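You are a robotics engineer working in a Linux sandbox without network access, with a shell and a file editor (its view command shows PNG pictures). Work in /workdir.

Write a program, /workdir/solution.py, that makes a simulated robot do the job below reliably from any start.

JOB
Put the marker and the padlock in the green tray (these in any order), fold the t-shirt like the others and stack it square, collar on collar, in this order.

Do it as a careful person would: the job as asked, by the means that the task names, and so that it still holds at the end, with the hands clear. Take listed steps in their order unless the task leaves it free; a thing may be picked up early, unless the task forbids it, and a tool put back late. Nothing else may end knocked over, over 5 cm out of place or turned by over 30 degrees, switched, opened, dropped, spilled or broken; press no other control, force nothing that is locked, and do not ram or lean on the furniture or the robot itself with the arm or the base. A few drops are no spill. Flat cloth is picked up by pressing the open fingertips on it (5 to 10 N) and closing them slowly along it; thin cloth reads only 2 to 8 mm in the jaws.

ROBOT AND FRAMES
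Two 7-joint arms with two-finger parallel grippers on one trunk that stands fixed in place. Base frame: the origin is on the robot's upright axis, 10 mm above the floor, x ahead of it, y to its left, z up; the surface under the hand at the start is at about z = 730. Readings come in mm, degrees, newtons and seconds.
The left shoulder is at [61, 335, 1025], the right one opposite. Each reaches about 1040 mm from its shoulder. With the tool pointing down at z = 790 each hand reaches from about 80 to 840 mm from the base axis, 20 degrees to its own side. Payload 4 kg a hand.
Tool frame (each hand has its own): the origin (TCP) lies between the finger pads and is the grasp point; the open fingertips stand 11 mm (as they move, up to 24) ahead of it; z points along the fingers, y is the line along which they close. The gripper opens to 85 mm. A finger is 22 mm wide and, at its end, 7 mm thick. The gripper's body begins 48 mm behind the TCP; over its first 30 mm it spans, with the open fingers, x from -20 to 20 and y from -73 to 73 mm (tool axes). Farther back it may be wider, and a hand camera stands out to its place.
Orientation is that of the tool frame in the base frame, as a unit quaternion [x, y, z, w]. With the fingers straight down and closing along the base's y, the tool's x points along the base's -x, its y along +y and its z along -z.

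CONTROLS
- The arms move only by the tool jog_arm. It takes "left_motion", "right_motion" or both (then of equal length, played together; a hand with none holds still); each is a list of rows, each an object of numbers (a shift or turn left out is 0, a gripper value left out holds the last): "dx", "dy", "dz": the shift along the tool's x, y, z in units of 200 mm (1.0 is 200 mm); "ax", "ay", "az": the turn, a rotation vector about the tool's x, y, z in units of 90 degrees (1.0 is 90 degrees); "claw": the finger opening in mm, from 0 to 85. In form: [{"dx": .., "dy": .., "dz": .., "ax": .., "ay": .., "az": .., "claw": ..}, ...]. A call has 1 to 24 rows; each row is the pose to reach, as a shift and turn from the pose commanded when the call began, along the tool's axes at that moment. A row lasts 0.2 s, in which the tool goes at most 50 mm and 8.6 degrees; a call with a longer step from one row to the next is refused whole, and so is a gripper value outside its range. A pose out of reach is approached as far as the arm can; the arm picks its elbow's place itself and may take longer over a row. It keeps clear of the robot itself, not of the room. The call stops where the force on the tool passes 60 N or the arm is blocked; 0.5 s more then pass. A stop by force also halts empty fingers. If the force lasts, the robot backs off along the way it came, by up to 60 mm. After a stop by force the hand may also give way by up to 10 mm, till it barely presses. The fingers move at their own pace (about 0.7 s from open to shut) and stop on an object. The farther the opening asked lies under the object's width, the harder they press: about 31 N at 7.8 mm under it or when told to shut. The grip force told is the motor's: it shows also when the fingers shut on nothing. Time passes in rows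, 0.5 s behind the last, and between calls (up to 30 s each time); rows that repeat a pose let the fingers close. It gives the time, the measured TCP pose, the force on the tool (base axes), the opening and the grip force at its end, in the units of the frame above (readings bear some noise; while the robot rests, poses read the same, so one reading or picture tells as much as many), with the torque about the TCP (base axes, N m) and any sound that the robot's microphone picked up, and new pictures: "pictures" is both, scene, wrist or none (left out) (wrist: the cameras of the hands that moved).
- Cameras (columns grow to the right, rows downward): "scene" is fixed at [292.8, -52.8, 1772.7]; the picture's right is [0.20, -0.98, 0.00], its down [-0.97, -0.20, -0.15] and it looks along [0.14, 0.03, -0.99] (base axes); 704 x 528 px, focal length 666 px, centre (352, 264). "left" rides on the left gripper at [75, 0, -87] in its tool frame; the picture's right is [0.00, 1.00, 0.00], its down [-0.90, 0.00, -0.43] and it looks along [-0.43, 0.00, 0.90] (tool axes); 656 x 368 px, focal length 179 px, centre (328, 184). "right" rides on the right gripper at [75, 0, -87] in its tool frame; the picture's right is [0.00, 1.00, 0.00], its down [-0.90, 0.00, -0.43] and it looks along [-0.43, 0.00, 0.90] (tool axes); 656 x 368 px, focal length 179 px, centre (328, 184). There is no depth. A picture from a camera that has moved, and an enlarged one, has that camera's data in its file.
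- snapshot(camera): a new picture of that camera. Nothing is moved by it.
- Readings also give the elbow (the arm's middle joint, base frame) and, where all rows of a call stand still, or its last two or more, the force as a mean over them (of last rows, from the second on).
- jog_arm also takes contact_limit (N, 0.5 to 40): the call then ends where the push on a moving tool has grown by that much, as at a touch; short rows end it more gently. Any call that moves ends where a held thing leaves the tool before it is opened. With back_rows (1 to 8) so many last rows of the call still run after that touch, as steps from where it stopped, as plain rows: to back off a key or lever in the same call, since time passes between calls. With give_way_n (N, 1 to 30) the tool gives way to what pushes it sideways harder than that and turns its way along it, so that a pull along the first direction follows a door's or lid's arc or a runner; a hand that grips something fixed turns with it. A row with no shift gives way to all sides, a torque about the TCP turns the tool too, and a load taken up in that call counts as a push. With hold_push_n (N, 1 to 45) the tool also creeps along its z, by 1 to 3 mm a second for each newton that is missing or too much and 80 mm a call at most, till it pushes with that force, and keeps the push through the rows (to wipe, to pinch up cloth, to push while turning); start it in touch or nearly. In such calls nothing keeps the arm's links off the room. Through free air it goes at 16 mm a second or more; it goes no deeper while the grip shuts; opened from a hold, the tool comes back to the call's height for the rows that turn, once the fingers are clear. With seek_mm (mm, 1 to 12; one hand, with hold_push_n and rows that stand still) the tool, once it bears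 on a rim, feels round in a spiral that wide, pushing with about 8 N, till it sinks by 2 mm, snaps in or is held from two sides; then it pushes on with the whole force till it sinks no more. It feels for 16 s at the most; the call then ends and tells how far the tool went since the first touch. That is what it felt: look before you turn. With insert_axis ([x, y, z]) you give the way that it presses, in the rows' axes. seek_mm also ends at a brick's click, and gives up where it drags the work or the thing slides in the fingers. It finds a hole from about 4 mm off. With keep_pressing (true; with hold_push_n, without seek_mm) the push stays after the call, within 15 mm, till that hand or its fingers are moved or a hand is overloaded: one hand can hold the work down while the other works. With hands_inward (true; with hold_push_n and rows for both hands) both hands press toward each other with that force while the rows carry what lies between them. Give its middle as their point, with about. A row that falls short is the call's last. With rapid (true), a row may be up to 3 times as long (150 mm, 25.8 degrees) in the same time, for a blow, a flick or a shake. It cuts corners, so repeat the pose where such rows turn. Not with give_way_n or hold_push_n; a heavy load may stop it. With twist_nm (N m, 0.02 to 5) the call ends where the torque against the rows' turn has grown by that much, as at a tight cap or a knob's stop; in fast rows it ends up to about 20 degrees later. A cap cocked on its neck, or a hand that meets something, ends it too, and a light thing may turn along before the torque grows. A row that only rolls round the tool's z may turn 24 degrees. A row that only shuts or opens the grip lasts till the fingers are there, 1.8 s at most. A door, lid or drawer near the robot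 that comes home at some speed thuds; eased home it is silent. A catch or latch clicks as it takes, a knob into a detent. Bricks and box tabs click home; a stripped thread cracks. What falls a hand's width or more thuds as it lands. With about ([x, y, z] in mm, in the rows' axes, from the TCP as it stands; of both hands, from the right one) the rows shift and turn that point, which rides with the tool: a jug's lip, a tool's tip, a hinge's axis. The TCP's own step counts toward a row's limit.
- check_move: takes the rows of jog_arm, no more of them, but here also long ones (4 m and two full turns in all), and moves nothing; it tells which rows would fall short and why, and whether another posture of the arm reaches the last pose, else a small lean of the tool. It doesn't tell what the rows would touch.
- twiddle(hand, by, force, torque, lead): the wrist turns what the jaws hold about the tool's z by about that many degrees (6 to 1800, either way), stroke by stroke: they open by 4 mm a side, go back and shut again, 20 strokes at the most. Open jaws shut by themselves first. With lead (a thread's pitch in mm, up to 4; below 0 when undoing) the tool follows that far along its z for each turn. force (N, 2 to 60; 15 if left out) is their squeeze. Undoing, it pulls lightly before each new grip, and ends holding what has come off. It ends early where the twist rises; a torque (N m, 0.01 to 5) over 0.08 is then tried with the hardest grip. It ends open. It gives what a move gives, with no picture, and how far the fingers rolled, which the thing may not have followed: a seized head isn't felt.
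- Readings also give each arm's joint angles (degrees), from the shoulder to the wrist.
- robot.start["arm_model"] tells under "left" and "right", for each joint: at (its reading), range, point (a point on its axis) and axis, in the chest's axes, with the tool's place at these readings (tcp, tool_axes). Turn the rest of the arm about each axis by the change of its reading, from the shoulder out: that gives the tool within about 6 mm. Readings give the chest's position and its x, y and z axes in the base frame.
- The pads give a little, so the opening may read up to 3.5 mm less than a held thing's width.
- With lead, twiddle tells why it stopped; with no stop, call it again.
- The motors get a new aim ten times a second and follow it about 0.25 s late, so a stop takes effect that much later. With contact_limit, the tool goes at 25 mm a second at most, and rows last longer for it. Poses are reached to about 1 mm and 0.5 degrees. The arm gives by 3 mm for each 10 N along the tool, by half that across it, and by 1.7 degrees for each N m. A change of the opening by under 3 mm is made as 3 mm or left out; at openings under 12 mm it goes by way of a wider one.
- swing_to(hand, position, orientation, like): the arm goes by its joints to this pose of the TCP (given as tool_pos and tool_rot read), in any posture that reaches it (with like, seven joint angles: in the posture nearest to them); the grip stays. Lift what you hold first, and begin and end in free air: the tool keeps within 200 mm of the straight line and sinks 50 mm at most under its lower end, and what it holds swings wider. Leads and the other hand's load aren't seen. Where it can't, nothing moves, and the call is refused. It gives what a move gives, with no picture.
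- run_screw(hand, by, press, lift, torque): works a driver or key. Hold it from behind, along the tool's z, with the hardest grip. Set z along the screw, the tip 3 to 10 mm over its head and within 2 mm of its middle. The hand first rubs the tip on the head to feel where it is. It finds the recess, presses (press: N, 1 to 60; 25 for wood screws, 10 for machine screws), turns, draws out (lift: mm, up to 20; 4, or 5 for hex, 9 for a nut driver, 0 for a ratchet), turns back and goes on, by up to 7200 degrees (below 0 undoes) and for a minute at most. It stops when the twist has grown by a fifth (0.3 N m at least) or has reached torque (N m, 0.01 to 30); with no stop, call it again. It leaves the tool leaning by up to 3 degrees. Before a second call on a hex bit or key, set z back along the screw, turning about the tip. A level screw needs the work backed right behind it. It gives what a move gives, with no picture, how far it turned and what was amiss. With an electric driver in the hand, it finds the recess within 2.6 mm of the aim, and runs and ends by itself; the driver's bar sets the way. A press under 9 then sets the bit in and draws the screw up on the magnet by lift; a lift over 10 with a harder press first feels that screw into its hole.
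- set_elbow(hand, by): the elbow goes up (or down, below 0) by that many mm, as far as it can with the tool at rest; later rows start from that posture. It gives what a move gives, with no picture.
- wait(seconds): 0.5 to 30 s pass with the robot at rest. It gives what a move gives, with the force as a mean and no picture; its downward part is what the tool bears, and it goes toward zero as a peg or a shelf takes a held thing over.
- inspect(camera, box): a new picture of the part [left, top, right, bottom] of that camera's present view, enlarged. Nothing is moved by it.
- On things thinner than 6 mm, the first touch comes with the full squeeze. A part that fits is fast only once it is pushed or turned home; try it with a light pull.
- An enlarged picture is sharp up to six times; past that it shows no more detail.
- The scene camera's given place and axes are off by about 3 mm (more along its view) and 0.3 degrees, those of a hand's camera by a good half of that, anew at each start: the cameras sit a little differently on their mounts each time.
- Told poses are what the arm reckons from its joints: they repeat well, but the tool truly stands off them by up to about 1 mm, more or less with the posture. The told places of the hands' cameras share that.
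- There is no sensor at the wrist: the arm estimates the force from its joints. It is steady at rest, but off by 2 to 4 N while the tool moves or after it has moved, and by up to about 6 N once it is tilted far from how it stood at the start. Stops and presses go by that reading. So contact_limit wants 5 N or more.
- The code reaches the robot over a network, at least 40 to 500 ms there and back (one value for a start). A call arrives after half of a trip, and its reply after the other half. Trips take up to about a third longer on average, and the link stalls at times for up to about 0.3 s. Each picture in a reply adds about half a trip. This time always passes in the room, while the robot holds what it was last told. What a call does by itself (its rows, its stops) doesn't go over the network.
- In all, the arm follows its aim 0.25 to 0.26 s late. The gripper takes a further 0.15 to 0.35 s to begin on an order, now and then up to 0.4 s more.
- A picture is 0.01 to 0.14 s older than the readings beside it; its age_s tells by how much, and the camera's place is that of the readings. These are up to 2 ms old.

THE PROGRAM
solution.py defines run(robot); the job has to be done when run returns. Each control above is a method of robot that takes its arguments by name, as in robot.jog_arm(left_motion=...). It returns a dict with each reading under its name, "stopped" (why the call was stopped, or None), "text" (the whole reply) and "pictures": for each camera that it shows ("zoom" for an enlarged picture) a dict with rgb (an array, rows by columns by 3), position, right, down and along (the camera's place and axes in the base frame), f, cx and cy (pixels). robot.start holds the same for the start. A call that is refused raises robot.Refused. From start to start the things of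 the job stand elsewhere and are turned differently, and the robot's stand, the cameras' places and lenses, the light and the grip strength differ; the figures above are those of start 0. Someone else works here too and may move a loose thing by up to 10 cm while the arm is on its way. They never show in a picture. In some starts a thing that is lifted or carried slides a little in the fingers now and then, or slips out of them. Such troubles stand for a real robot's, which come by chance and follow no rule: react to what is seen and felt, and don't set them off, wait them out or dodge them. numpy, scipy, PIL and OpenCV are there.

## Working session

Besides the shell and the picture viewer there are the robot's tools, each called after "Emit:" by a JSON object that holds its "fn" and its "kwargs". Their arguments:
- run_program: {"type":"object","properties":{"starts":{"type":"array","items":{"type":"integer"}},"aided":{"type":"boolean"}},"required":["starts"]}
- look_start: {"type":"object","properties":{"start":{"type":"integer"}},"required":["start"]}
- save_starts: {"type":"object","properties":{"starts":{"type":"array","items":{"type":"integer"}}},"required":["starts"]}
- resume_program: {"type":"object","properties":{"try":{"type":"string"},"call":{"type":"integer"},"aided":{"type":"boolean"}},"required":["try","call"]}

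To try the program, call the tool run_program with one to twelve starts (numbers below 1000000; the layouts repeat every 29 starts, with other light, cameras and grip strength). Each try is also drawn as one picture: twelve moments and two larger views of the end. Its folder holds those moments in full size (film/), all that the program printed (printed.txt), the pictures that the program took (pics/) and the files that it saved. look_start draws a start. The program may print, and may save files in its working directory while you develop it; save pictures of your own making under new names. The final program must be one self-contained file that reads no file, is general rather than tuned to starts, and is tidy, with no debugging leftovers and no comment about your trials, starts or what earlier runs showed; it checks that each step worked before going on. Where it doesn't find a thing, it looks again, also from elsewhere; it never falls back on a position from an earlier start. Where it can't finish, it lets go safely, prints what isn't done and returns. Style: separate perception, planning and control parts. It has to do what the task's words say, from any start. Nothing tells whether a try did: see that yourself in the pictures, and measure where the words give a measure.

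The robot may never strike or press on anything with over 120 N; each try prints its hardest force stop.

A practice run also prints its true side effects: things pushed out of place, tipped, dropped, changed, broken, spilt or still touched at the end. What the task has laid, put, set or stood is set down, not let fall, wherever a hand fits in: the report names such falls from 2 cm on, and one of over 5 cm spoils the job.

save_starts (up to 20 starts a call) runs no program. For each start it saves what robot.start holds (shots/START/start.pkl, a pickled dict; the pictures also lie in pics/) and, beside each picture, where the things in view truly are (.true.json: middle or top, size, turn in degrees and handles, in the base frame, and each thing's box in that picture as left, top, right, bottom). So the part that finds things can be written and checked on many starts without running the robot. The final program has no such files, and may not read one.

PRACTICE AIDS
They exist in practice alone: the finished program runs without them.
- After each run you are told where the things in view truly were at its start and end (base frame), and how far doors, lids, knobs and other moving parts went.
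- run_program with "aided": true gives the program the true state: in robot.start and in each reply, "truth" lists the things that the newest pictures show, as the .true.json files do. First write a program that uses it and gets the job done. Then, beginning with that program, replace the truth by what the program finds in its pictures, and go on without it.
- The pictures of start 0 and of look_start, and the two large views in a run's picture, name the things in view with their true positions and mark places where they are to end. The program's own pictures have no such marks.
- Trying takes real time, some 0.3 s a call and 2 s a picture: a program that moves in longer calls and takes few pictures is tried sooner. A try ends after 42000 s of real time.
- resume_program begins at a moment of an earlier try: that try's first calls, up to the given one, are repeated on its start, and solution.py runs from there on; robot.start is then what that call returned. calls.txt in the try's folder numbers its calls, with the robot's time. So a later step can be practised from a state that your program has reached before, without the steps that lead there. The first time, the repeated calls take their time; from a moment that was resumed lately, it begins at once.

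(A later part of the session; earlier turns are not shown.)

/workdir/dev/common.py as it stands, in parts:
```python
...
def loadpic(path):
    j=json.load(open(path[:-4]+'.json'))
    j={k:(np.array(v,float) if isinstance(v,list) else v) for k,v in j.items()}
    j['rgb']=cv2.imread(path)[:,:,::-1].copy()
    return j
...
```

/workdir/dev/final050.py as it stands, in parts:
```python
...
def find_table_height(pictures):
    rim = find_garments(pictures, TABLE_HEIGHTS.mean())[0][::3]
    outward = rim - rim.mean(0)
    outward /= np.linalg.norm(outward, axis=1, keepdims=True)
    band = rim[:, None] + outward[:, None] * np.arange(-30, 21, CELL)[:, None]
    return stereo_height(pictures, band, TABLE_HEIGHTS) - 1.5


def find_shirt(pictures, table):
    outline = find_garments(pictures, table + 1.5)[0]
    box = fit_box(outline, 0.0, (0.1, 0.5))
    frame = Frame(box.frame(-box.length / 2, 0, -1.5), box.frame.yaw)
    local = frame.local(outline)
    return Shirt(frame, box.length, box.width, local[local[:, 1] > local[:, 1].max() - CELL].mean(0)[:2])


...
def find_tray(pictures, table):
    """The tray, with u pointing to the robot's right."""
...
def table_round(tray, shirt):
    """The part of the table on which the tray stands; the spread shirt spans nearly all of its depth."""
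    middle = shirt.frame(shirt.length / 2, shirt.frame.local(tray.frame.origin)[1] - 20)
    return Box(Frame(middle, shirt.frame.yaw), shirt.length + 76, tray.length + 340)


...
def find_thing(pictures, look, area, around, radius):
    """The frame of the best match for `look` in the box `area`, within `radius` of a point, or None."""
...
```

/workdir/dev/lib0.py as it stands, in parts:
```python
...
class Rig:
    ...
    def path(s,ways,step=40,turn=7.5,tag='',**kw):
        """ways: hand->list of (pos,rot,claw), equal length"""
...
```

```bash
cd /workdir; cat dev/src/20_perception.py dev/src/40_control.py
```

```text
# ---------------------------------------------------------------------------------------
# Perception
# ---------------------------------------------------------------------------------------

# The frame of a Box lies in its middle, with u along its length.
Box = namedtuple("Box", "frame length width")
# The frame of a Shirt lies in the middle of its hem, with u toward the collar.
Shirt = namedtuple("Shirt", "frame length width cuff")

WORKSPACE = ((130, 1200), (-1100, 700))
TABLE_HEIGHTS = np.arange(700.0, 781.0)
CELL = 2.0
GOOD_MATCH = 0.5
PILE_SWELL = 8.0  # the pile's highest part stands this far over the print on it


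def contains(box, points):
    return np.all(np.abs(box.frame.local(points)[..., :2]) < [box.length / 2, box.width / 2], axis=-1)


def raster(frame, u_range, v_range, cell=CELL):
    """Points of a level grid; rows run along u and columns along v."""
    return frame(*np.meshgrid(np.arange(*u_range, cell), np.arange(*v_range, cell), indexing="ij"))


def sample(picture, image, points):
    """Values of a wrist picture's `image` at a grid of points, and where the hand leaves them in view."""
    rays = points - np.array(picture["position"])
    depth = np.maximum(rays @ np.array(picture["along"]), 1e-3)
    col = picture["cx"] + picture["f"] * (rays @ np.array(picture["right"])) / depth
    row = picture["cy"] + picture["f"] * (rays @ np.array(picture["down"])) / depth
    across, below = (col - picture["cx"]) / picture["f"], (row - picture["cy"]) / picture["f"]
    between_fingers = (np.abs(across) < picture["opening"] / 250 - 0.04) & (below < 0.5)
    behind_hand = (below > 0.08) & (np.abs(across) < 0.6 + 1.2 * below) & ~between_fingers
    inside = (col > 1) & (col < image.shape[1] - 1) & (row > 1) & (row < image.shape[0] - 1)
    values = cv2.remap(image.astype(np.float32), (col - 0.5).astype(np.float32),
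                       (row - 0.5).astype(np.float32), cv2.INTER_LINEAR)
    return values, inside & ~behind_hand


def channels(picture):
    return cv2.split(cv2.GaussianBlur(np.asarray(picture["rgb"], np.float32), (0, 0), 0.6))


def blueness(picture):
    """How much of each pixel is blue cloth. Colour tells the inside, the sharper red channel the edge."""
    red, _, blue = channels(picture)
    inside = (blue - red - 4 > 0.06 * (blue + red)).astype(np.float32)
    window = np.ones((7, 7))
    light, dark = cv2.dilate(red, window), cv2.erode(red, window)
    edge = (light - red) / np.maximum(light - dark, 0.4 * light + 1)
    return np.maximum(inside, cv2.dilate(inside, window) * edge)


def greenness(picture):
    red, green, blue = channels(picture)
    other = np.maximum(red, blue)
    return np.clip(0.5 + 6 * ((green - other - 2) / (green + other + 10) - 0.04), 0, 1)


def outlines(pictures, colour, heights, least_area):
    """Outlines, largest first, of what has the colour at all these heights. Near pictures count most."""
    points = raster(Frame([0, 0, heights[0]]), *WORKSPACE)
    votes = np.zeros(points.shape[:2])
    for picture in pictures:
        image = colour(picture)
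        values, seen = zip(*(sample(picture, image, points + UP * (h - heights[0])) for h in heights))
        nearness = 400 / np.linalg.norm(points - np.array(picture["position"]), axis=-1)
        votes += np.all(seen, 0) * nearness ** 8 * (np.min(values, 0) - 0.5)
    mask = cv2.morphologyEx((votes > 0).astype(np.uint8), cv2.MORPH_OPEN, np.ones((3, 3)))
    contours = cv2.findContours(mask, cv2.RETR_EXTERNAL, cv2.CHAIN_APPROX_NONE)[0]
    return [points[c[:, 0, 1], c[:, 0, 0]] for c in sorted(contours, key=cv2.contourArea, reverse=True)
            if cv2.contourArea(c) * CELL ** 2 > least_area]


def stereo_height(pictures, points, heights):
    """The height at which the pictures agree best on where the cloth is blue."""
    images = [blueness(picture) for picture in pictures]

    def disagreement(height):
        level = points * [1, 1, 0] + UP * height
        values, seen = map(np.array, zip(*(sample(p, i, level) for p, i in zip(pictures, images))))
        mean = (values * seen).sum(0) / np.maximum(seen.sum(0), 1)
        return (seen * (values - mean) ** 2).sum() / max(np.maximum(seen.sum(0) - 1, 0).sum(), 1)

    return float(min(heights, key=disagreement))


def side_lines(local, u_from, u_to):
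    """Lines v(u) along the left and the right side of an outline that is given in a frame."""
    stations, left, right = [], [], []
    for u in np.arange(u_from, u_to, 8.0):
        across = local[np.abs(local[:, 0] - u) < 2 * CELL, 1]
        if len(across) > 1:
            stations.append(u)
            left.append(across.max())
            right.append(across.min())
    if len(stations) < 5:
        raise NotSeen("the cloth shows no straight sides")
    stations = np.array(stations)
    first, second = np.triu_indices(len(stations), 1)
    lines = []
    for side in map(np.array, (left, right)):
        slope = np.median((side[second] - side[first]) / (stations[second] - stations[first]))
        lines.append(np.polynomial.Polynomial([np.median(side - slope * stations), slope]))
    return lines


def fit_box(outline, yaw, straight=(0.06, 0.8)):
    """The box round a garment that lies roughly along `yaw`; its sides are straight over that share of its length."""
    frame = Frame(outline.mean(0), yaw)
    for _ in range(3):
        local = frame.local(outline)
        near, far = local[:, 0].min(), local[:, 0].max()
        left, right = side_lines(local, *(near + share * (far - near) for share in straight))
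        axis = (left + right) / 2
        width = (left - right)(near + np.mean(straight) * (far - near))
        near = side_lines(local[:, 1::-1], axis(near) - 0.4 * width, axis(near) + 0.4 * width)[1](axis(near))
        middle = (near + far) / 2
        frame = Frame(frame(middle, axis(middle)), frame.yaw + bearing([1, axis(1) - axis(0)]))
    return Box(frame, far - near, width)


def find_garments(pictures, height):
    """Outlines of the spread shirt and of the pile."""
    found = outlines(pictures, blueness, [height], 50000)
    if len(found) < 2:
        raise NotSeen("the t-shirt and its pile are not both in view")
    return found[:2]


def find_table_height(pictures):
    rim = find_garments(pictures, TABLE_HEIGHTS.mean())[0][::3]
    outward = rim - rim.mean(0)
    outward /= np.linalg.norm(outward, axis=1, keepdims=True)
    band = rim[:, None] + outward[:, None] * np.arange(-30, 21, CELL)[:, None]
    return stereo_height(pictures, band, TABLE_HEIGHTS) - 1.5


def find_shirt(pictures, table):
    outline = find_garments(pictures, table + 1.5)[0]
    box = fit_box(outline, 0.0, (0.1, 0.5))
    frame = Frame(box.frame(-box.length / 2, 0, -1.5), box.frame.yaw)
    local = frame.local(outline)
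    return Shirt(frame, box.length, box.width, local[local[:, 1] > local[:, 1].max() - CELL].mean(0)[:2])


def find_pile(pictures, rough, table):
    """The top of the pile, which was last seen as the box `rough`."""
    print_area = raster(rough.frame, rough.length * np.array([-0.4, 0.3]), rough.width * np.array([-0.33, 0.33]))
    top = stereo_height(pictures, print_area, table + np.arange(5.0, 90.0))
    box = fit_box(outline_near(pictures, top, rough.frame.origin), rough.frame.yaw)
    return box._replace(frame=Frame(box.frame(0, 0, PILE_SWELL), box.frame.yaw))


def outline_near(pictures, height, point):
    found = outlines(pictures, blueness, [height], 50000)
    if not found:
        raise NotSeen("no garment is in view")
    return min(found, key=lambda outline: np.linalg.norm(outline.mean(0) - point))


def cloth_lies_at(pictures, point):
    return any(cv2.pointPolygonTest(outline[:, :2].astype(np.float32), tuple(point[:2]), False) > 0
               for outline in outlines(pictures, blueness, [point[2]], 20000))


def find_crease(pictures, shirt):
    """The line v(u) along the left side of the partly folded shirt."""
    outline = outline_near(pictures, shirt.frame.origin[2] + 4, shirt.frame(shirt.length / 2, 0))
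    return side_lines(shirt.frame.local(outline), 20, shirt.length - 60)[0]


def find_flap(picture, site, width):
    """The line v(u) along the right edge of what still lies on the table when the shirt hangs over `site`."""
    pieces = [site.local(piece) for piece in outlines([picture], blueness, [site.origin[2] + 2], 3000)]
    pieces = [piece for piece in pieces if piece[:, 1].max() > -width]
    if not pieces:
        raise NotSeen("the hanging t-shirt's edge is not in view")
    return side_lines(np.vstack(pieces), 30, 220)[1]


def find_folded(pictures, rough):
    """The box round the folded garment that lies about in the frame `rough`."""
    return fit_box(outline_near(pictures, rough.origin[2], rough.origin), rough.yaw)


def find_stack(pictures, rough):
    """The same, but as wide as the outermost points lie apart, so that an overhanging shoulder counts."""
    outline = outline_near(pictures, rough.origin[2], rough.origin)
    box = fit_box(outline, rough.yaw)
    return box._replace(width=np.ptp(box.frame.local(outline)[:, 1]))


def find_tray(pictures, table):
    """The tray, with u pointing to the robot's right."""
    for outline in outlines(pictures, greenness, [table + 8, table + 30], 9000):
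        centre, (length, width), yaw = cv2.minAreaRect(outline[:, :2].astype(np.float32))
        if length < width:
            length, width, yaw = width, length, yaw + 90
        if 150 < length < 260 and 100 < width < 180:
            return Box(Frame([*centre, table], nearest_angle(yaw, -90, 180)), length, width)
    raise NotSeen("the green tray is not in view")


def table_round(tray, shirt):
    """The part of the table on which the tray stands; the spread shirt spans nearly all of its depth."""
    middle = shirt.frame(shirt.length / 2, shirt.frame.local(tray.frame.origin)[1] - 20)
    return Box(Frame(middle, shirt.frame.yaw), shirt.length + 76, tray.length + 340)


def marker_look(u, v):
    """Where a marker shows yellow, white and either of them; u points to the cap."""
    cap = (u > 18) & (u < 62) & (np.abs(v) < 11)
    barrel = (u > -62) & (u <= 18) & (np.abs(v) < 10)
    label = (u > -45) & (u < -3) & (np.abs(v) < 6)
    return cap, barrel & ~label, label


def padlock_look(u, v):
    """The same for a padlock, whose brass may glint white; u points to the shackle."""
    body = (u > -33) & (u < 1) & (np.abs(v) < 21)
    shackle = (u >= 1) & (np.abs(np.hypot(np.maximum(u - 18, 0), v) - 12.5) < 3.5)
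    return np.zeros_like(body), shackle, body


def stencil(look, yaw, cell):
    """Weights on the yellow and white maps: a perfect match on a bare top sums to 1."""
    reach = cell * np.ceil(72 / cell)
    grid = raster(Frame([0, 0, 0]), (-reach, reach + cell / 2), (-reach, reach + cell / 2), cell)
    local = Frame([0, 0, 0], yaw).local(grid)
    yellow, white, either = look(local[..., 0], local[..., 1])
    shape = yellow | white | either
    gap = cv2.distanceTransform((~shape).astype(np.uint8), cv2.DIST_L2, 3) * cell
    around = np.interp(gap, [0.5, 4, 10, 14], [0, 0.8, 0.8, 0])
    weights = np.dstack([1.0 * (yellow | either) - white - around, 1.0 * (white | either) - yellow - around])
    return cv2.GaussianBlur((weights / shape.sum()).astype(np.float32), (0, 0), 1.5 / cell)


def standing_out(values, plain, cell):
    """How far logarithmic values differ from those of the bare top around them."""
    values = np.where(plain, values - np.median(values[plain]), 0)
    total, count = (cv2.blur(np.float32(layer), (int(240 / cell),) * 2)
                    for layer in (np.clip(values, -0.15, 0.15), plain))
    levels = np.clip(128 + 250 * np.where(plain, values, total / np.maximum(count, 0.01)), 0, 255).astype(np.uint8)
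    return plain * (values - (cv2.medianBlur(levels, int(45 / cell) * 2 + 1) - 128.0) / 250)


def yellow_and_white(picture, points, on_table, cell):
    """Maps of what is yellower, and of what is whiter or brighter, than the table."""
    red, green, blue = channels(picture)
    tint, seen = sample(picture, np.log((blue + 4) / (red + 4)), points)
    coloured = (blue > 1.25 * red) | (greenness(picture) > 0.5) | (red < 60)
    plain = seen & on_table & (sample(picture, coloured, points)[0] < 0.5)
    if not plain.any():
        return np.zeros((*plain.shape, 2), np.float32)
    tint = standing_out(tint, plain, cell)
    shine = standing_out(sample(picture, np.log(green + 4), points)[0], plain, cell)
    yellow = np.interp(tint, [-0.3, -0.08], [1, 0])
    white = np.maximum(np.interp(tint, [0.015, 0.055], [0, 1]), np.interp(shine, [0.07, 0.15], [0, 1]) - yellow)
    return np.dstack([yellow, white]).astype(np.float32)


def find_thing(pictures, look, area, around, radius):
    """The frame of the best match for `look` in the box `area`, within `radius` of a point, or None."""
    cell, yaw_step = (1.5, 4) if radius < 200 else (2.5, 8)
    span = (-radius - 72, radius + 72)
    points = raster(Frame(around + UP * 11), span, span, cell)
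    on_table = contains(area, points)
    stencils = {yaw: stencil(look, yaw, cell) for yaw in range(0, 360, yaw_step)}
    best_score, best = GOOD_MATCH, None
    for picture in pictures:
        maps = yellow_and_white(picture, points, on_table, cell)
        for yaw, weights in stencils.items():
            _, score, _, (col, row) = cv2.minMaxLoc(cv2.matchTemplate(maps, weights, cv2.TM_CCORR))
            if score > best_score:
                half = len(weights) // 2
                best_score, best = score, Frame(points[row + half, col + half] - UP * 11, yaw)
                best.score = score  #DBG
    return best


# ---------------------------------------------------------------------------------------
# Control
# ---------------------------------------------------------------------------------------

class Arms:
    """The robot's two arms, moved by poses in the base frame."""

    MOST_ROWS = 24
    ROW_TURN = 8.0
    NEAR_ENOUGH = 15.0
    LOST_HOLD = "left the tool"

    def __init__(self, robot):
        self.robot = robot
        self.readings = dict(robot.start)
        self.shut = dict.fromkeys(HANDS, False)
        self.trail = []

    def call(self, control, **arguments):
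        try:
            reply = getattr(self.robot, control)(**arguments)
        except self.robot.Refused as refusal:
            raise Trouble(f"{control} was refused ({refusal})") from refusal
        self.readings.update(reply)
        trace(self, control, arguments, reply)  #DBG
        return reply

    def pose(self, hand):
        rotation = Rotation.from_quat(self.readings[f"{hand}_tool_rot"])
        return Pose(np.array(self.readings[f"{hand}_tool_pos"]) + rotation.apply(UP * TIP_AHEAD), rotation)

    def poses(self):
        return {hand: self.pose(hand) for hand in HANDS}

    def opening(self, hand):
        return self.readings[f"{hand}_gripper_width"]

    def holds_something(self, hand):
        return self.shut[hand] and self.opening(hand) > 1

    def force(self, hand):
        return np.linalg.norm(self.readings[f"{hand}_contact_force"])

    def distance_to(self, hand, pose):
        """How far the hand is from a pose; a degree counts as 2 mm."""
        now = self.pose(hand)
        return max(np.linalg.norm(pose.tip - now.tip), 2 * np.degrees((now.rotation.inv() * pose.rotation).magnitude()))

    def look(self, hand):
        return dict(self.call("snapshot", camera=hand)["pictures"][hand], opening=self.opening(hand))

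    def row(self, hand, pose):
        now = self.pose(hand)
        shift = pose.tip - now.tip + now.rotation.apply(UP * TIP_AHEAD) - pose.rotation.apply(UP * TIP_AHEAD)
        twist = (now.rotation.inv() * pose.rotation).as_rotvec(degrees=True)
        numbers = [*now.rotation.inv().apply(shift) / 200, *twist / 90]
        row = dict(zip(("dx", "dy", "dz", "ax", "ay", "az"), map(float, numbers)))
        return row if pose.opening is None else dict(row, claw=float(pose.opening))

    def play(self, rows, **options):
        """One call with one row for each pose. Returns why it was stopped, or None."""
        motions = {f"{hand}_motion": [self.row(hand, pose) for pose in poses] for hand, poses in rows.items()}
        for hand, poses in rows.items():
            if poses[-1].opening is not None:
                self.shut[hand] = poses[-1].opening == 0
        return self.call("jog_arm", **motions, **options)["stopped"]

    def rows_along(self, ways, pace):
        """Cuts ways with equal numbers of poses into rows of at most `pace` mm, in step with each other."""
        rows = {hand: [] for hand in ways}
        last = {hand: self.pose(hand) for hand in ways}
        for goals in zip(*ways.values()):
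            legs = [(goal.tip - last[hand].tip, (last[hand].rotation.inv() * goal.rotation).as_rotvec())
                    for hand, goal in zip(ways, goals)]
            count = 1 + int(max(max(np.linalg.norm(shift) / pace, np.degrees(np.linalg.norm(twist)) / self.ROW_TURN)
                                for shift, twist in legs))
            for hand, goal, (shift, twist) in zip(ways, goals, legs):
                rows[hand] += [Pose(last[hand].tip + shift * share,
                                    last[hand].rotation * Rotation.from_rotvec(twist * share), goal.opening)
                               for share in np.arange(1, count + 1) / count]
                last[hand] = goal
        return rows

    def move(self, ways, pace=48.0, holding=False):
        """Takes the hands through their poses, going on where a call ends early, and makes sure that they get there."""
        setbacks = 0
        while all(ways.values()):
            rows = self.rows_along(ways, pace)
            part = {hand: poses[:self.MOST_ROWS] for hand, poses in rows.items()}
            stopped = self.play(part)
            distances = np.max([[self.distance_to(hand, pose) for pose in poses] for hand, poses in part.items()], 0)
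            arrived = distances[-1] < self.NEAR_ENOUGH
            done = len(distances) if arrived else min(np.argmin(distances) + 1, len(distances) - 1)
            self.trail += [self.poses() | {hand: poses[index] for hand, poses in part.items()} for index in range(done)]
            if stopped and self.LOST_HOLD not in stopped:
                raise Trouble(f"a move was stopped ({stopped})")
            if holding and (stopped or not all(map(self.holds_something, ways))):
                raise Slipped("what was held slipped out of the fingers")
            setbacks += not arrived
            if not arrived: log("    ! short", distances[-1], done)  #DBG
            if setbacks > 3 or (not arrived and max(map(self.force, ways)) > 10):
                raise FellShort(f"a hand fell {distances[-1]:.0f} mm short of its aim")
            ways = {hand: poses[done:] for hand, poses in rows.items()}

    def retrace(self):
        """Takes both hands back along the way that they came since the last pinch."""
        self.move({hand: [poses[hand] for poses in reversed(self.trail)] for hand in HANDS})

    def travel(self, poses):
        """Takes empty hands to poses in free air; by the joints if rows fail or leave a wrist wound up."""
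        with suppress(FellShort):
            self.move({hand: [pose] for hand, pose in poses.items()})
        for hand, pose in poses.items():
            if self.distance_to(hand, pose) > self.NEAR_ENOUGH:
                self.swing(hand, pose)
            elif abs(self.readings[f"{hand}_joint angles"][4]) > 90:
                with suppress(Trouble):
                    self.swing(hand, pose)

    def swing(self, hand, pose):
        """Goes to the pose by the joints, into a posture with the elbow up and the wrist in mid range."""
        outward = bearing(pose.tip - SHOULDERS[hand]) * (-1 if hand == "left" else 1)
        self.call("swing_to", hand=hand, like=[outward, 30, 0, 85, 0, 60, 0],
                  position=(pose.tip - pose.rotation.apply(UP * TIP_AHEAD)).tolist(),
                  orientation=pose.rotation.as_quat().tolist())

    def rise(self, hand, height):
        if height:
            self.move({hand: [shifted(self.pose(hand), UP * height)]})

    def let_go(self, hand):
        self.set_opening(hand, min(self.opening(hand) + 13, WIDE_OPEN), rise=2)
        self.rise(hand, 70)

    def touch_down(self, hand, depth):
        """Lowers the hand slowly by `depth` at most. Returns whether it met something."""
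        rows = [shifted(self.pose(hand), -UP * step) for step in np.linspace(0, depth, int(depth / 2) + 1)[1:]]
        return bool(self.play({hand: rows}, contact_limit=7))

    def set_opening(self, hand, opening, rise=0.0):
        raised = shifted(self.pose(hand), UP * rise)
        self.play({hand: [raised] * (rise > 0) + [raised._replace(opening=opening)] * 3})

    def stroke(self, hands, anchor, gaps, push):
        """Takes the fingers through these openings while they press on cloth; the one toward `anchor` stays put."""
        for settling in (7, 4, 4, 4, 4):
            rows = {hand: stroke_poses(self.pose(hand), anchor, np.pad(gaps, (settling, 3), "edge")) for hand in hands}
            stopped = self.play(rows, hold_push_n=push)
            if not stopped:
                break
            if self.LOST_HOLD not in stopped:
                raise Trouble(f"a pinch was stopped ({stopped})")
            gaps = gaps[np.argmin(np.abs(gaps - np.mean([self.opening(hand) for hand in hands]))):]
        self.play({hand: [shifted(self.pose(hand), UP * 14)] for hand in hands})

    def pinch(self, grips, anchor, opening, push):
        """Gathers cloth between the fingertips and lifts it a little."""
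        self.move({hand: [above(pose, height, opening) for height in (80, 7)] for hand, pose in grips.items()})
        self.trail = []
        self.stroke(grips, anchor, np.linspace(opening, 0, min(int(opening / 6), 14)), push)
        self.trail = [self.poses()]

    def unpinch(self, hands, anchor, opening, push):
        """Spreads the gathered cloth out again."""
        self.stroke(hands, anchor, np.linspace(0, opening, 9), push)
```

```bash
cd /workdir; ls runs/050_start436 runs/050_start436/pics runs/050_start436/film; cat runs/050_start436/printed.txt; cut -c1-220 runs/050_start436/calls.txt | head -90
```

```text
runs/050_start436:
calls.txt
film
film.png
pics
printed.txt
solution.py

runs/050_start436/film:
00_0s.png
01_17s.png
02_29s.png
03_47s.png
04_60s.png
05_76s.png
06_90s.png
07_107s.png
08_123s.png
09_152s.png
10_169s.png
11_186s.png

runs/050_start436/pics:
000_left.json
000_left.png
000_right.json
000_right.png
000_scene.json
000_scene.png
006_left.json
006_left.png
007_right.json
007_right.png
009_left.json
009_left.png
010_right.json
010_right.png
013_left.json
013_left.png
014_right.json
014_right.png
017_right.json
017_right.png
019_right.json
019_right.png
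022_left.json
022_left.png
024_left.json
024_left.png
038_left.json
038_left.png
041_left.json
041_left.png
054_left.json
054_left.png
057_left.json
057_left.png
059_left.json
059_left.png
065_left.json
065_left.png
068_left.json
068_left.png
070_left.json
070_left.png
076_left.json
076_left.png
079_left.json
079_left.png
081_left.json
081_left.png
087_left.json
087_left.png
090_left.json
090_left.png
092_left.json
092_left.png
098_left.json
098_left.png
101_left.json
101_left.png
103_left.json
103_left.png
109_left.json
109_left.png
Trying again: the fingers did not come down beside the marker.
Trying again: the fingers did not come down beside the marker.
Trying again: the fingers did not come down beside the marker.
Trying again: the fingers did not come down beside the marker.
Trying again: the fingers did not come down beside the marker.
Not done: putting the marker and the padlock in the tray, folding and stacking the t-shirt (the marker is not in the tray).
1 7.5 s swing_to
2 17.1 s swing_to
3 18.1 s jog_arm
4 18.4 s snapshot
5 19.0 s snapshot
6 21.3 s jog_arm
7 21.6 s snapshot
8 22.1 s snapshot
9 23.9 s jog_arm
10 24.2 s snapshot
11 24.7 s snapshot
12 29.3 s jog_arm
13 29.7 s snapshot
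14 31.4 s jog_arm
15 31.8 s snapshot
16 35.3 s jog_arm
17 35.7 s snapshot
18 40.1 s jog_arm
19 40.4 s snapshot
20 42.2 s jog_arm
21 47.3 s jog_arm
22 49.7 s jog_arm
23 50.9 s jog_arm
24 53.1 s jog_arm
25 57.8 s jog_arm
26 60.0 s jog_arm
27 61.3 s jog_arm
28 64.4 s jog_arm
29 64.7 s snapshot
30 68.2 s jog_arm
31 68.6 s snapshot
32 70.9 s jog_arm
33 75.6 s jog_arm
34 77.8 s jog_arm
35 79.1 s jog_arm
36 83.5 s jog_arm
37 87.8 s jog_arm
38 89.8 s jog_arm
39 91.0 s jog_arm
40 94.2 s jog_arm
41 94.6 s snapshot
42 99.9 s jog_arm
43 100.3 s snapshot
44 101.9 s jog_arm
45 102.2 s snapshot
46 104.5 s jog_arm
47 107.0 s jog_arm
48 108.0 s jog_arm
49 111.2 s jog_arm
50 111.6 s snapshot
51 116.2 s jog_arm
52 116.5 s snapshot
53 118.0 s jog_arm
54 118.4 s snapshot
55 120.7 s jog_arm
56 123.1 s jog_arm
57 124.2 s jog_arm
58 128.1 s jog_arm
59 128.5 s snapshot
60 133.8 s jog_arm
61 134.1 s snapshot
62 135.7 s jog_arm
63 136.0 s snapshot
64 138.4 s jog_arm
65 141.2 s jog_arm
66 142.2 s jog_arm
67 146.2 s jog_arm
68 146.5 s snapshot
69 151.7 s jog_arm
70 152.0 s snapshot
71 153.6 s jog_arm
72 153.9 s snapshot
73 156.2 s jog_arm
74 158.8 s jog_arm
75 159.9 s jog_arm
76 164.1 s jog_arm
77 164.4 s snapshot
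78 169.0 s jog_arm
79 169.3 s snapshot
80 170.9 s jog_arm
81 171.2 s snapshot
82 173.5 s jog_arm
83 175.9 s jog_arm
84 176.9 s jog_arm
85 180.2 s jog_arm
86 180.5 s snapshot
87 183.0 s jog_arm
88 186.2 s jog_arm
```

```bash
cd /workdir; python - <<'E'
from PIL import Image, ImageDraw
names=['022','024','038','041','054','057','059','065']
W,H=656,368
im=Image.new('RGB',(W*2,H*4))
for i,n in enumerate(names):
    p=Image.open(f'runs/050_start436/pics/{n}_left.png').convert('RGB')
    ImageDraw.Draw(p).text((5,5),n,fill='red')
    im.paste(p,((i%2)*W,(i//2)*H))
im.save('out/o.png')
E
```

```text
(no output)
```

View /workdir/out/o.png

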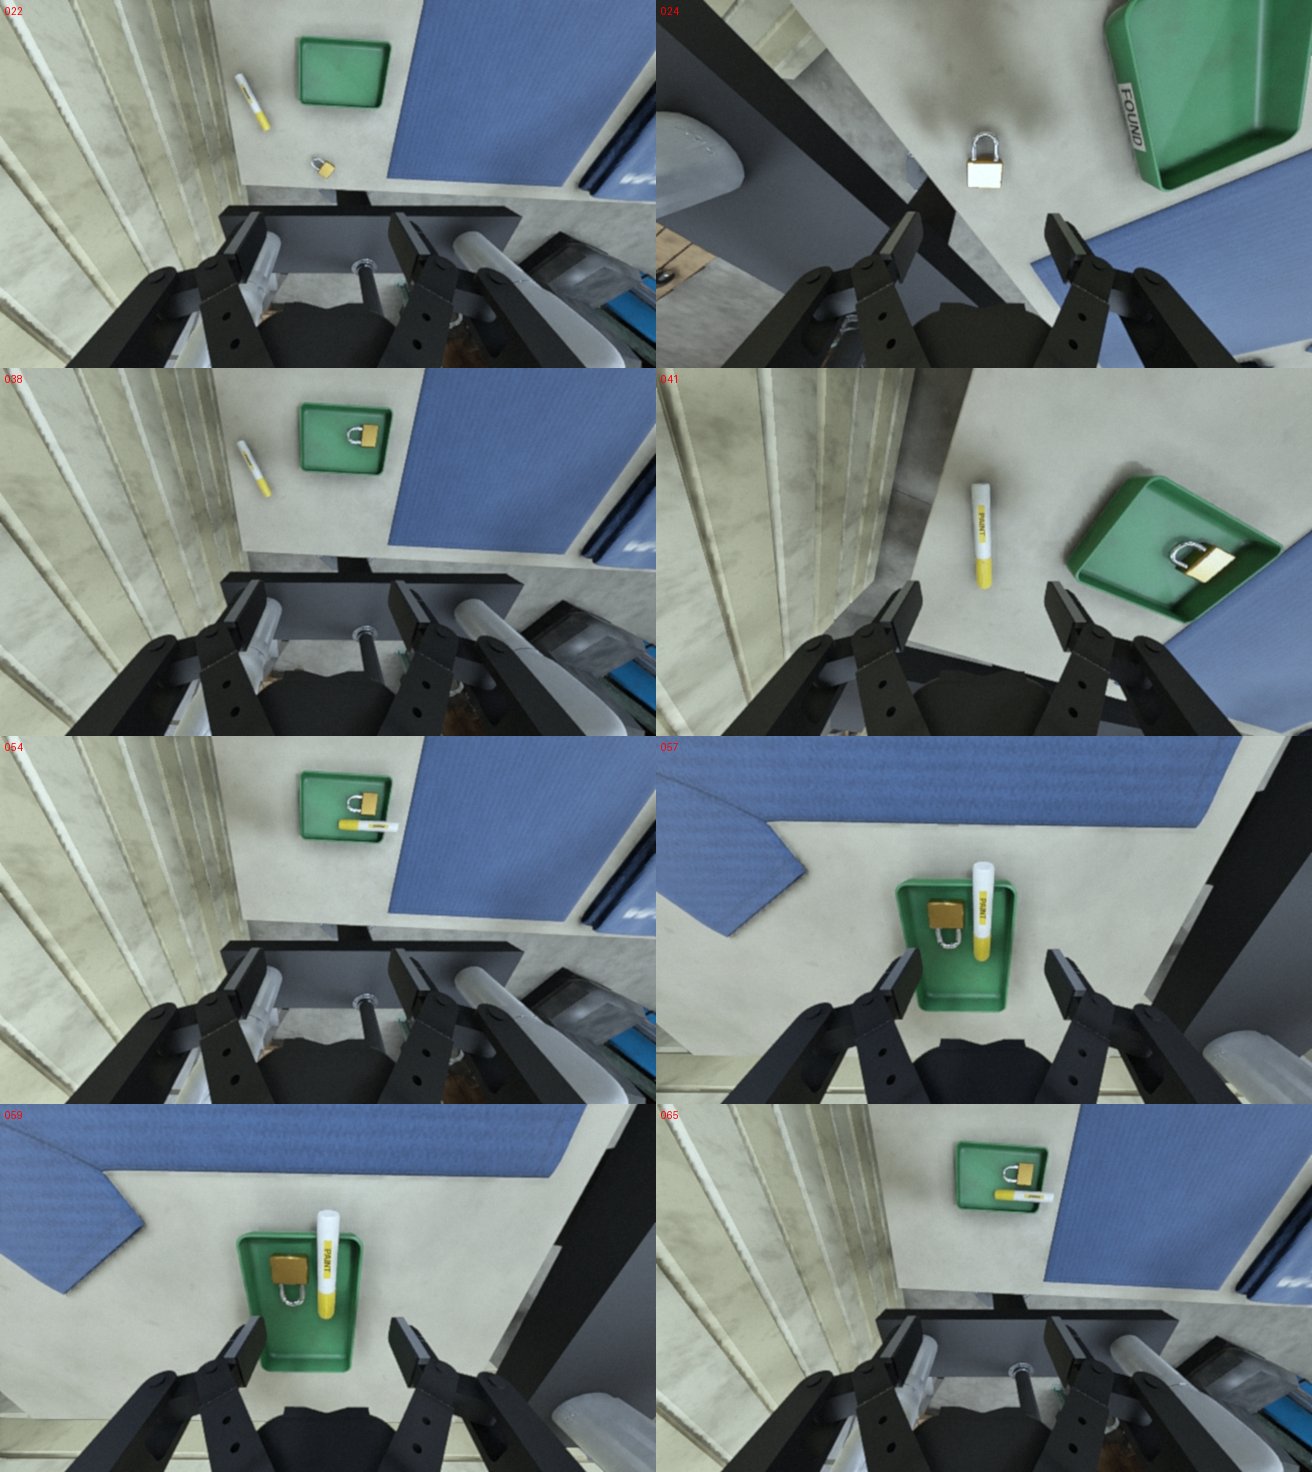

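```bash
cd /workdir; python - <<'E'
from PIL import Image, ImageDraw
names=['04_60s','05_76s','06_90s','07_107s']
ims=[Image.open(f'runs/050_start436/film/{n}.png').convert('RGB') for n in names]
W,H=ims[0].size
print(W,H)
im=Image.new('RGB',(W*2,H*2))
for i,p in enumerate(ims):
    im.paste(p,((i%2)*W,(i//2)*H))
im.thumbnail((1500,1200))
im.save('out/o.png')
E
cat dev/mk_resume.py; cat dev/final.py; ls dev dev/src; cat dev/src/05_debug.py
```

```text
640 400
import sys,glob;sys.path[:0]=['dev','.']
from common import *
import final038 as S
run=sys.argv[1];extra=sys.argv[2] if len(sys.argv)>2 else ''
ld=lambda f:dict(loadpic(f),opening=85)
LL=sorted(glob.glob(f'runs/{run}/pics/*_left.png'));R=sorted(glob.glob(f'runs/{run}/pics/*_right.png'))
P=[ld(f) for f in LL[1:4]+R[1:4]]
tab=S.find_table_height(P);sh=S.find_shirt(P,tab);tray=S.find_tray(P,tab)
pile=S.find_pile([ld(f) for f in R[4:6]],S.fit_box(S.find_garments(P,tab+30)[1],sh.frame.yaw),tab)
site=S.strip_site(sh,tray,pile.width-4)
F=lambda f:f'Frame({f.origin.round(1).tolist()},{f.yaw:.2f})'
src=''.join(open(f).read() for f in sorted(glob.glob('dev/src/*.py')) if '05_' not in f)
src=''.join(l for l in src.splitlines(True) if '#DBG' not in l).replace('say(','print(')
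src+=f'''
{extra}
def run(robot):
    job=Job(Arms(robot));job.table={tab};job.pile=Box({F(pile.frame)},{pile.length:.1f},{pile.width:.1f});job.fold_width={pile.width-4:.1f}
    job.shirt=Shirt(None,{sh.length:.1f},{sh.width:.1f},None)
    job.stack({F(site)});job.stand_back("left");job.arms.look("left")
    import pickle
    f=job.pile.frame
    pickle.dump(([dict(p,rgb=np.asarray(p["rgb"])) for p in job.view_pile()],f.origin,f.yaw),open("res.pkl","wb"))
'''
open('solution.py','w').write(src)
c=[l.split() for l in open(f'runs/{run}/calls.txt')];sn=[int(x[0]) for x in c if x[-1]=='snapshot'];print('resume at',sn[-8],tab)
import glob,ast,re,builtins
src=''.join(open(f).read() for f in sorted(glob.glob('dev/src/*.py')) if '05_' not in f)
src=''.join(l for l in src.splitlines(True) if '#DBG' not in l).replace('say(','print(')
open('solution.py','w').write(src)
t=ast.parse(src)
stored={n.id for n in ast.walk(t) if isinstance(n,ast.Name) and not isinstance(n.ctx,ast.Load)}|{n.name for n in ast.walk(t) if isinstance(n,(ast.FunctionDef,ast.ClassDef,ast.ExceptHandler))}|{n.arg for n in ast.walk(t) if isinstance(n,ast.arg)}|{n.asname or n.name for n in ast.walk(t) if isinstance(n,ast.alias)}
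used={n.id for n in ast.walk(t) if isinstance(n,ast.Name) and isinstance(n.ctx,ast.Load)}
attrs={n.attr for n in ast.walk(t) if isinstance(n,ast.Attribute)}
print('undefined',used-stored-set(dir(builtins)));print('unused',stored-used-attrs)
print(len(src.splitlines()),'lines; long:',[(i+1,len(l)) for i,l in enumerate(src.splitlines()) if len(l)>120])
dev:
L.py
build.py
cl.py
common.py
dry.py
e1.py
e2.py
e3.py
e4.py
e5.py
e6.py
e7.py
ed.py
fin.py
fin2.py
fin3.py
final.py
final038.py
final049.py
final050.py
flap.py
hang.py
hooks.py
kin.py
lg.sh
lib0.py
mid.py
mk_resume.py
mont.py
ov.py
per.py
rel.py
rs.py
s2.py
s3.py
s4.py
sc.py
shape.py
sheet.py
sheet2.py
src
src014
src016
src017
src021
src024
src030
src037
src038
src049
src050
st.py
t1.py
t2.py
t3.py
t4.py
t5.py
t6.py
tz.py
w.sh

dev/src:
00_head.py
05_debug.py
10_geometry.py
20_perception.py
30_planning.py
40_control.py
50_job.py
import time, pickle, sys
np.set_printoptions(precision=0, suppress=True, linewidth=200)
T0 = time.time(); LOG = open("log.txt", "w"); NC = [0]
def log(*a):
    print(*a, file=LOG, flush=True)
def say(*a):
    print(*a); log(*a)
def trace(s, control, arguments, reply):
    NC[0] += 1; r = s.readings
    f = sys._getframe(2); names = []
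    while f and f.f_code.co_name != "run": names.append(f.f_code.co_name); f = f.f_back
    n = len(arguments.get("left_motion", arguments.get("right_motion", [])))
    log(NC[0], "<".join(x for x in names if x != "play")[:40], n or "", "t=%.1f" % r["time"], "wall %.0f" % (time.time() - T0), reply.get("stopped") or "",
        *([] if control == "snapshot" else [f"{h[0]}{s.pose(h).tip} F{np.array(r[h+'_contact_force'])} w{s.opening(h)} q{np.array(r[h+'_joint angles'])}" for h in HANDS if h + "_motion" in arguments or arguments.get("hand") == h]))
    for l in reply["text"].split("\n"):
        if l and not l.startswith(("time", "left", "right", "chest", "truth", "picture")): log("    !", l[:200])
def truths(s, word):
    return [t for t in s.readings.get("truth") or [] if word in t["name"]]


def report(job, frame):
    for t in job.arms.readings.get("truth") or []:
        if t["name"] == "blue t-shirt": log("   TRUE", *frame.local(t["own_corners"]), "neck", frame.local(t["neck"]), "top", t["top_z"] - frame.origin[2], {k: v for k, v in t.items() if k not in ("name", "centre", "corners", "own_corners", "neck", "top_z", "box")})
CLOTH = True
RESUME = None
HOOK = None
def checkpoint(job, *extra):
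    def enc(x):
        if isinstance(x, Frame): return f"Frame({x.origin.round(1).tolist()},{x.yaw:.2f})"
        if isinstance(x, np.ndarray): return f"np.array({x.round(1).tolist()})"
        if hasattr(x, "_fields"): return type(x).__name__ + "(" + ",".join(map(enc, x)) + ")"
        return repr(float(x))
    with open("states.txt", "a") as f:
        print(NC[0], sys._getframe(1).f_code.co_name, "dict(" + ",".join(f"{k}={enc(v)}" for k, v in job.__dict__.items() if k not in ("arms", "extra", "felt_heights")) + ",extra=[" + ",".join(map(enc, extra)) + "])", file=f)
def debug_steps(job, steps):
    if RESUME: job.__dict__.update(eval(RESUME))
    if HOOK: return [("hook", lambda: globals()[HOOK](job))]
    return steps if CLOTH else steps[:2]
def final_views(job, name="final"):
    f = job.pile.frame
    P = job.view(right=viewpoint("right", f(0, 0), 330, f.yaw))
    if name != "returned":
        with suppress(Trouble):
            job.arms.move({"right": [reachable("right", f(0, 290, 200), tool(f.yaw - 90, 30))]})
            P += job.view(right=reachable("right", f(0, 260, 20), tool(f.yaw - 90, 65)))
    pickle.dump(([dict(p, rgb=np.asarray(p["rgb"])) for p in P], f.origin, f.yaw), open(name + ".pkl", "wb"))
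```

View /workdir/out/o.png

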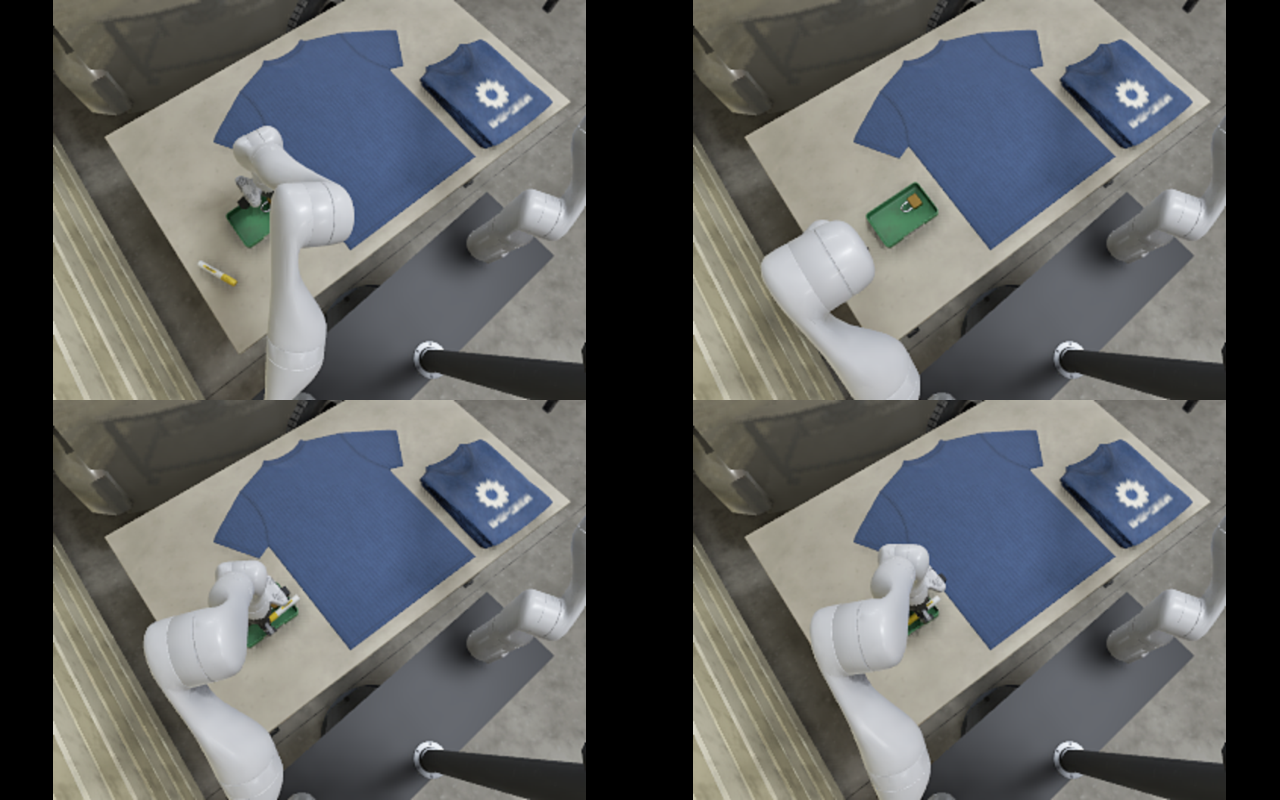

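```bash
cd /workdir; cat dev/common.py | head -40; cat dev/build.py; cat > dev/t7.py <<'E'
import sys,glob;sys.path[:0]=['dev','.']
from common import *
import final050 as S
run='050_start436'
ld=lambda f:dict(loadpic(f),opening=85)
LL=sorted(glob.glob(f'runs/{run}/pics/*_left.png'));R=sorted(glob.glob(f'runs/{run}/pics/*_right.png'))
P=[ld(f) for f in LL[1:4]+R[1:4]]
tab=S.find_table_height(P);sh=S.find_shirt(P,tab);tray=S.find_tray(P,tab)
area=S.table_round(tray,sh)
print(tab,tray.frame.origin,tray.frame.yaw,tray[1:])
for f in LL[4:12]:
    p=ld(f)
    pl=S.find_thing([p],S.marker_look,area,tray.frame.origin,380)
    print(f[-12:],pl and (pl.origin.round(0),pl.yaw),np.round(p['position']))
E
python dev/t7.py
cat > solution.py <<'E'
def run(robot):
    r=robot.snapshot(camera="left")
    print(r["left_tool_pos"],r["left_gripper_width"])
    for t in r.get("truth") or []:
        if "marker" in t["name"]: print(t)
E
```

```text
import pickle,json,numpy as np,cv2
def load(i):
    d=pickle.load(open(f'/workdir/shots/{i}/start.pkl','rb'))
    T={}
    for c in ['scene','left','right']:
        for t in json.load(open(f'/workdir/shots/{i}/pics/000_{c}.true.json'))['things']:
            T[t['name']]=t
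    return d,T
def loadpic(path):
    j=json.load(open(path[:-4]+'.json'))
    j={k:(np.array(v,float) if isinstance(v,list) else v) for k,v in j.items()}
    j['rgb']=cv2.imread(path)[:,:,::-1].copy()
    return j
def shirt_frame(T):
    s=T['blue t-shirt'];oc=np.array(s['own_corners'])
    o=(oc[0]+oc[1])[:2]/2
    u=np.array(s['neck'][:2])-o;u/=np.linalg.norm(u)
    return o,u,np.array([-u[1],u[0]])
def project(p,P):
    d=P-np.array(p['position'])
    z=d@np.array(p['along'])
    z=np.where(z<1,1e-3,z)
    return p['cx']+p['f']*(d@np.array(p['right']))/z, p['cy']+p['f']*(d@np.array(p['down']))/z
def ortho(p,z,o,u,v,ur=(-120,850),vr=(-800,800),s=1.0,grid=True):
    U,V=np.meshgrid(np.arange(ur[1],ur[0],-s),np.arange(vr[1],vr[0],-s),indexing='ij')
    P=np.stack([o[0]+U*u[0]+V*v[0],o[1]+U*u[1]+V*v[1],U*0+z],-1)
    a,b=project(p,P)
    im=cv2.remap(p['rgb'],(a-.5).astype('f4'),(b-.5).astype('f4'),cv2.INTER_CUBIC)
    if grid:
        for x in range(-1000,1300,100):
            r=int((ur[1]-x)/s);cv2.line(im,(0,r),(12,r),(255,255,0),1);cv2.putText(im,str(x),(14,r+4),0,.4,(255,0,0),1)
            for y in range(-1300,1300,100):
                c=int((vr[1]-y)/s);cv2.drawMarker(im,(c,r),(255,0,0),0,7,1)
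        for y in range(-1300,1300,100):
            c=int((vr[1]-y)/s);cv2.putText(im,str(y),(c-12,12),0,.4,(255,0,0),1)
    return im
import sys,glob;sys.path[:0]=['dev']
from common import load
src=''.join(open(f).read() for f in sorted(glob.glob('dev/src/*.py')))
src+=open('dev/hooks.py').read()
var=eval(sys.argv[1]) if len(sys.argv)>1 else {}
if var:
    tab={}
    for ks,v in var.items():
        for k in ks:tab.setdefault(tuple(map(float,load(k)[0]['pictures']['scene']['position'])),{}).update(v)
    src+=f'''
_run=run
def run(robot):
    V={tab!r}
    v=next((V[k] for k in V if np.linalg.norm(np.subtract(k,robot.start["pictures"]["scene"]["position"]))<.3),{{}});say(v);globals().update(v)
    _run(robot)
'''
open('solution.py','w').write(src)
737.5 [527.8404541  101.80797577 737.5       ] -92.8624038696289 (182.37217712402344, 123.54566955566406)
022_left.png (array([473., 295., 738.]), 200.0) [ 484.  131. 1187.]
024_left.png None [357. 196. 934.]
038_left.png (array([473., 295., 738.]), 200.0) [ 482.  130. 1189.]
041_left.png (array([471., 295., 738.]), 200.0) [544. 322. 931.]
054_left.png (array([498.,  47., 738.]), 88.0) [ 481.  131. 1189.]
057_left.png (array([501.,  62., 738.]), 88.0) [496. -29. 934.]
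059_left.png (array([501.,  60., 738.]), 88.0) [497. -14. 934.]
065_left.png (array([496.,  47., 738.]), 88.0) [ 481.  133. 1189.]
```

Emit:
{"fn": "resume_program", "kwargs": {"try": "050_start436", "call": 32, "aided": true}}

```text
start 436: the program crashed; ended at 72 s after 1 calls; force stops 0; side effects: none; picture: runs/051_start436/film.png
truly, at the start (base frame, mm): marker middle [473.0, 297.0, 747.0], turned -158.0 degrees; finds top [528.0, 100.0, 742.0], turned -93.0 degrees; padlock middle [325.0, 147.0, 746.0], turned -35.0 degrees; blue t-shirt middle [643.0, -297.0, 740.0], its own corners (two of the hem, then the upper outer ends) [[264.0, -526.0, 739.0], [289.0, -30.0, 739.0], [843.0, 56.0, 739.0], [807.0, -667.0, 739.0]], the middle of its top edge [956.0, -312.0, 739.0], 100% lying open; green tray middle [528.0, 100.0, 753.0], turned -93.0 degrees
truly, at the end (base frame, mm): marker middle [537.0, 313.0, 748.0], turned -158.0 degrees; finds top [528.0, 100.0, 742.0], turned -93.0 degrees; padlock middle [540.0, 64.0, 750.0], turned -3.0 degrees; blue t-shirt middle [643.0, -297.0, 740.0], its own corners (two of the hem, then the upper outer ends) [[264.0, -526.0, 739.0], [289.0, -30.0, 739.0], [843.0, 56.0, 739.0], [807.0, -667.0, 739.0]], the middle of its top edge [956.0, -312.0, 739.0], 100% lying open; green tray middle [528.0, 100.0, 753.0], turned -93.0 degrees; folded blue t-shirt middle [415.0, -715.0, 767.0], turned -93.0 degrees; folded blue t-shirt middle [433.0, -712.0, 747.0], turned -95.0 degrees
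Traceback (most recent call last):
  File "solution.py", line 3, in run
    print(r["left_tool_pos"],r["left_gripper_width"])
          ~^^^^^^^^^^^^^^^^^
KeyError: 'left_tool_pos'
```

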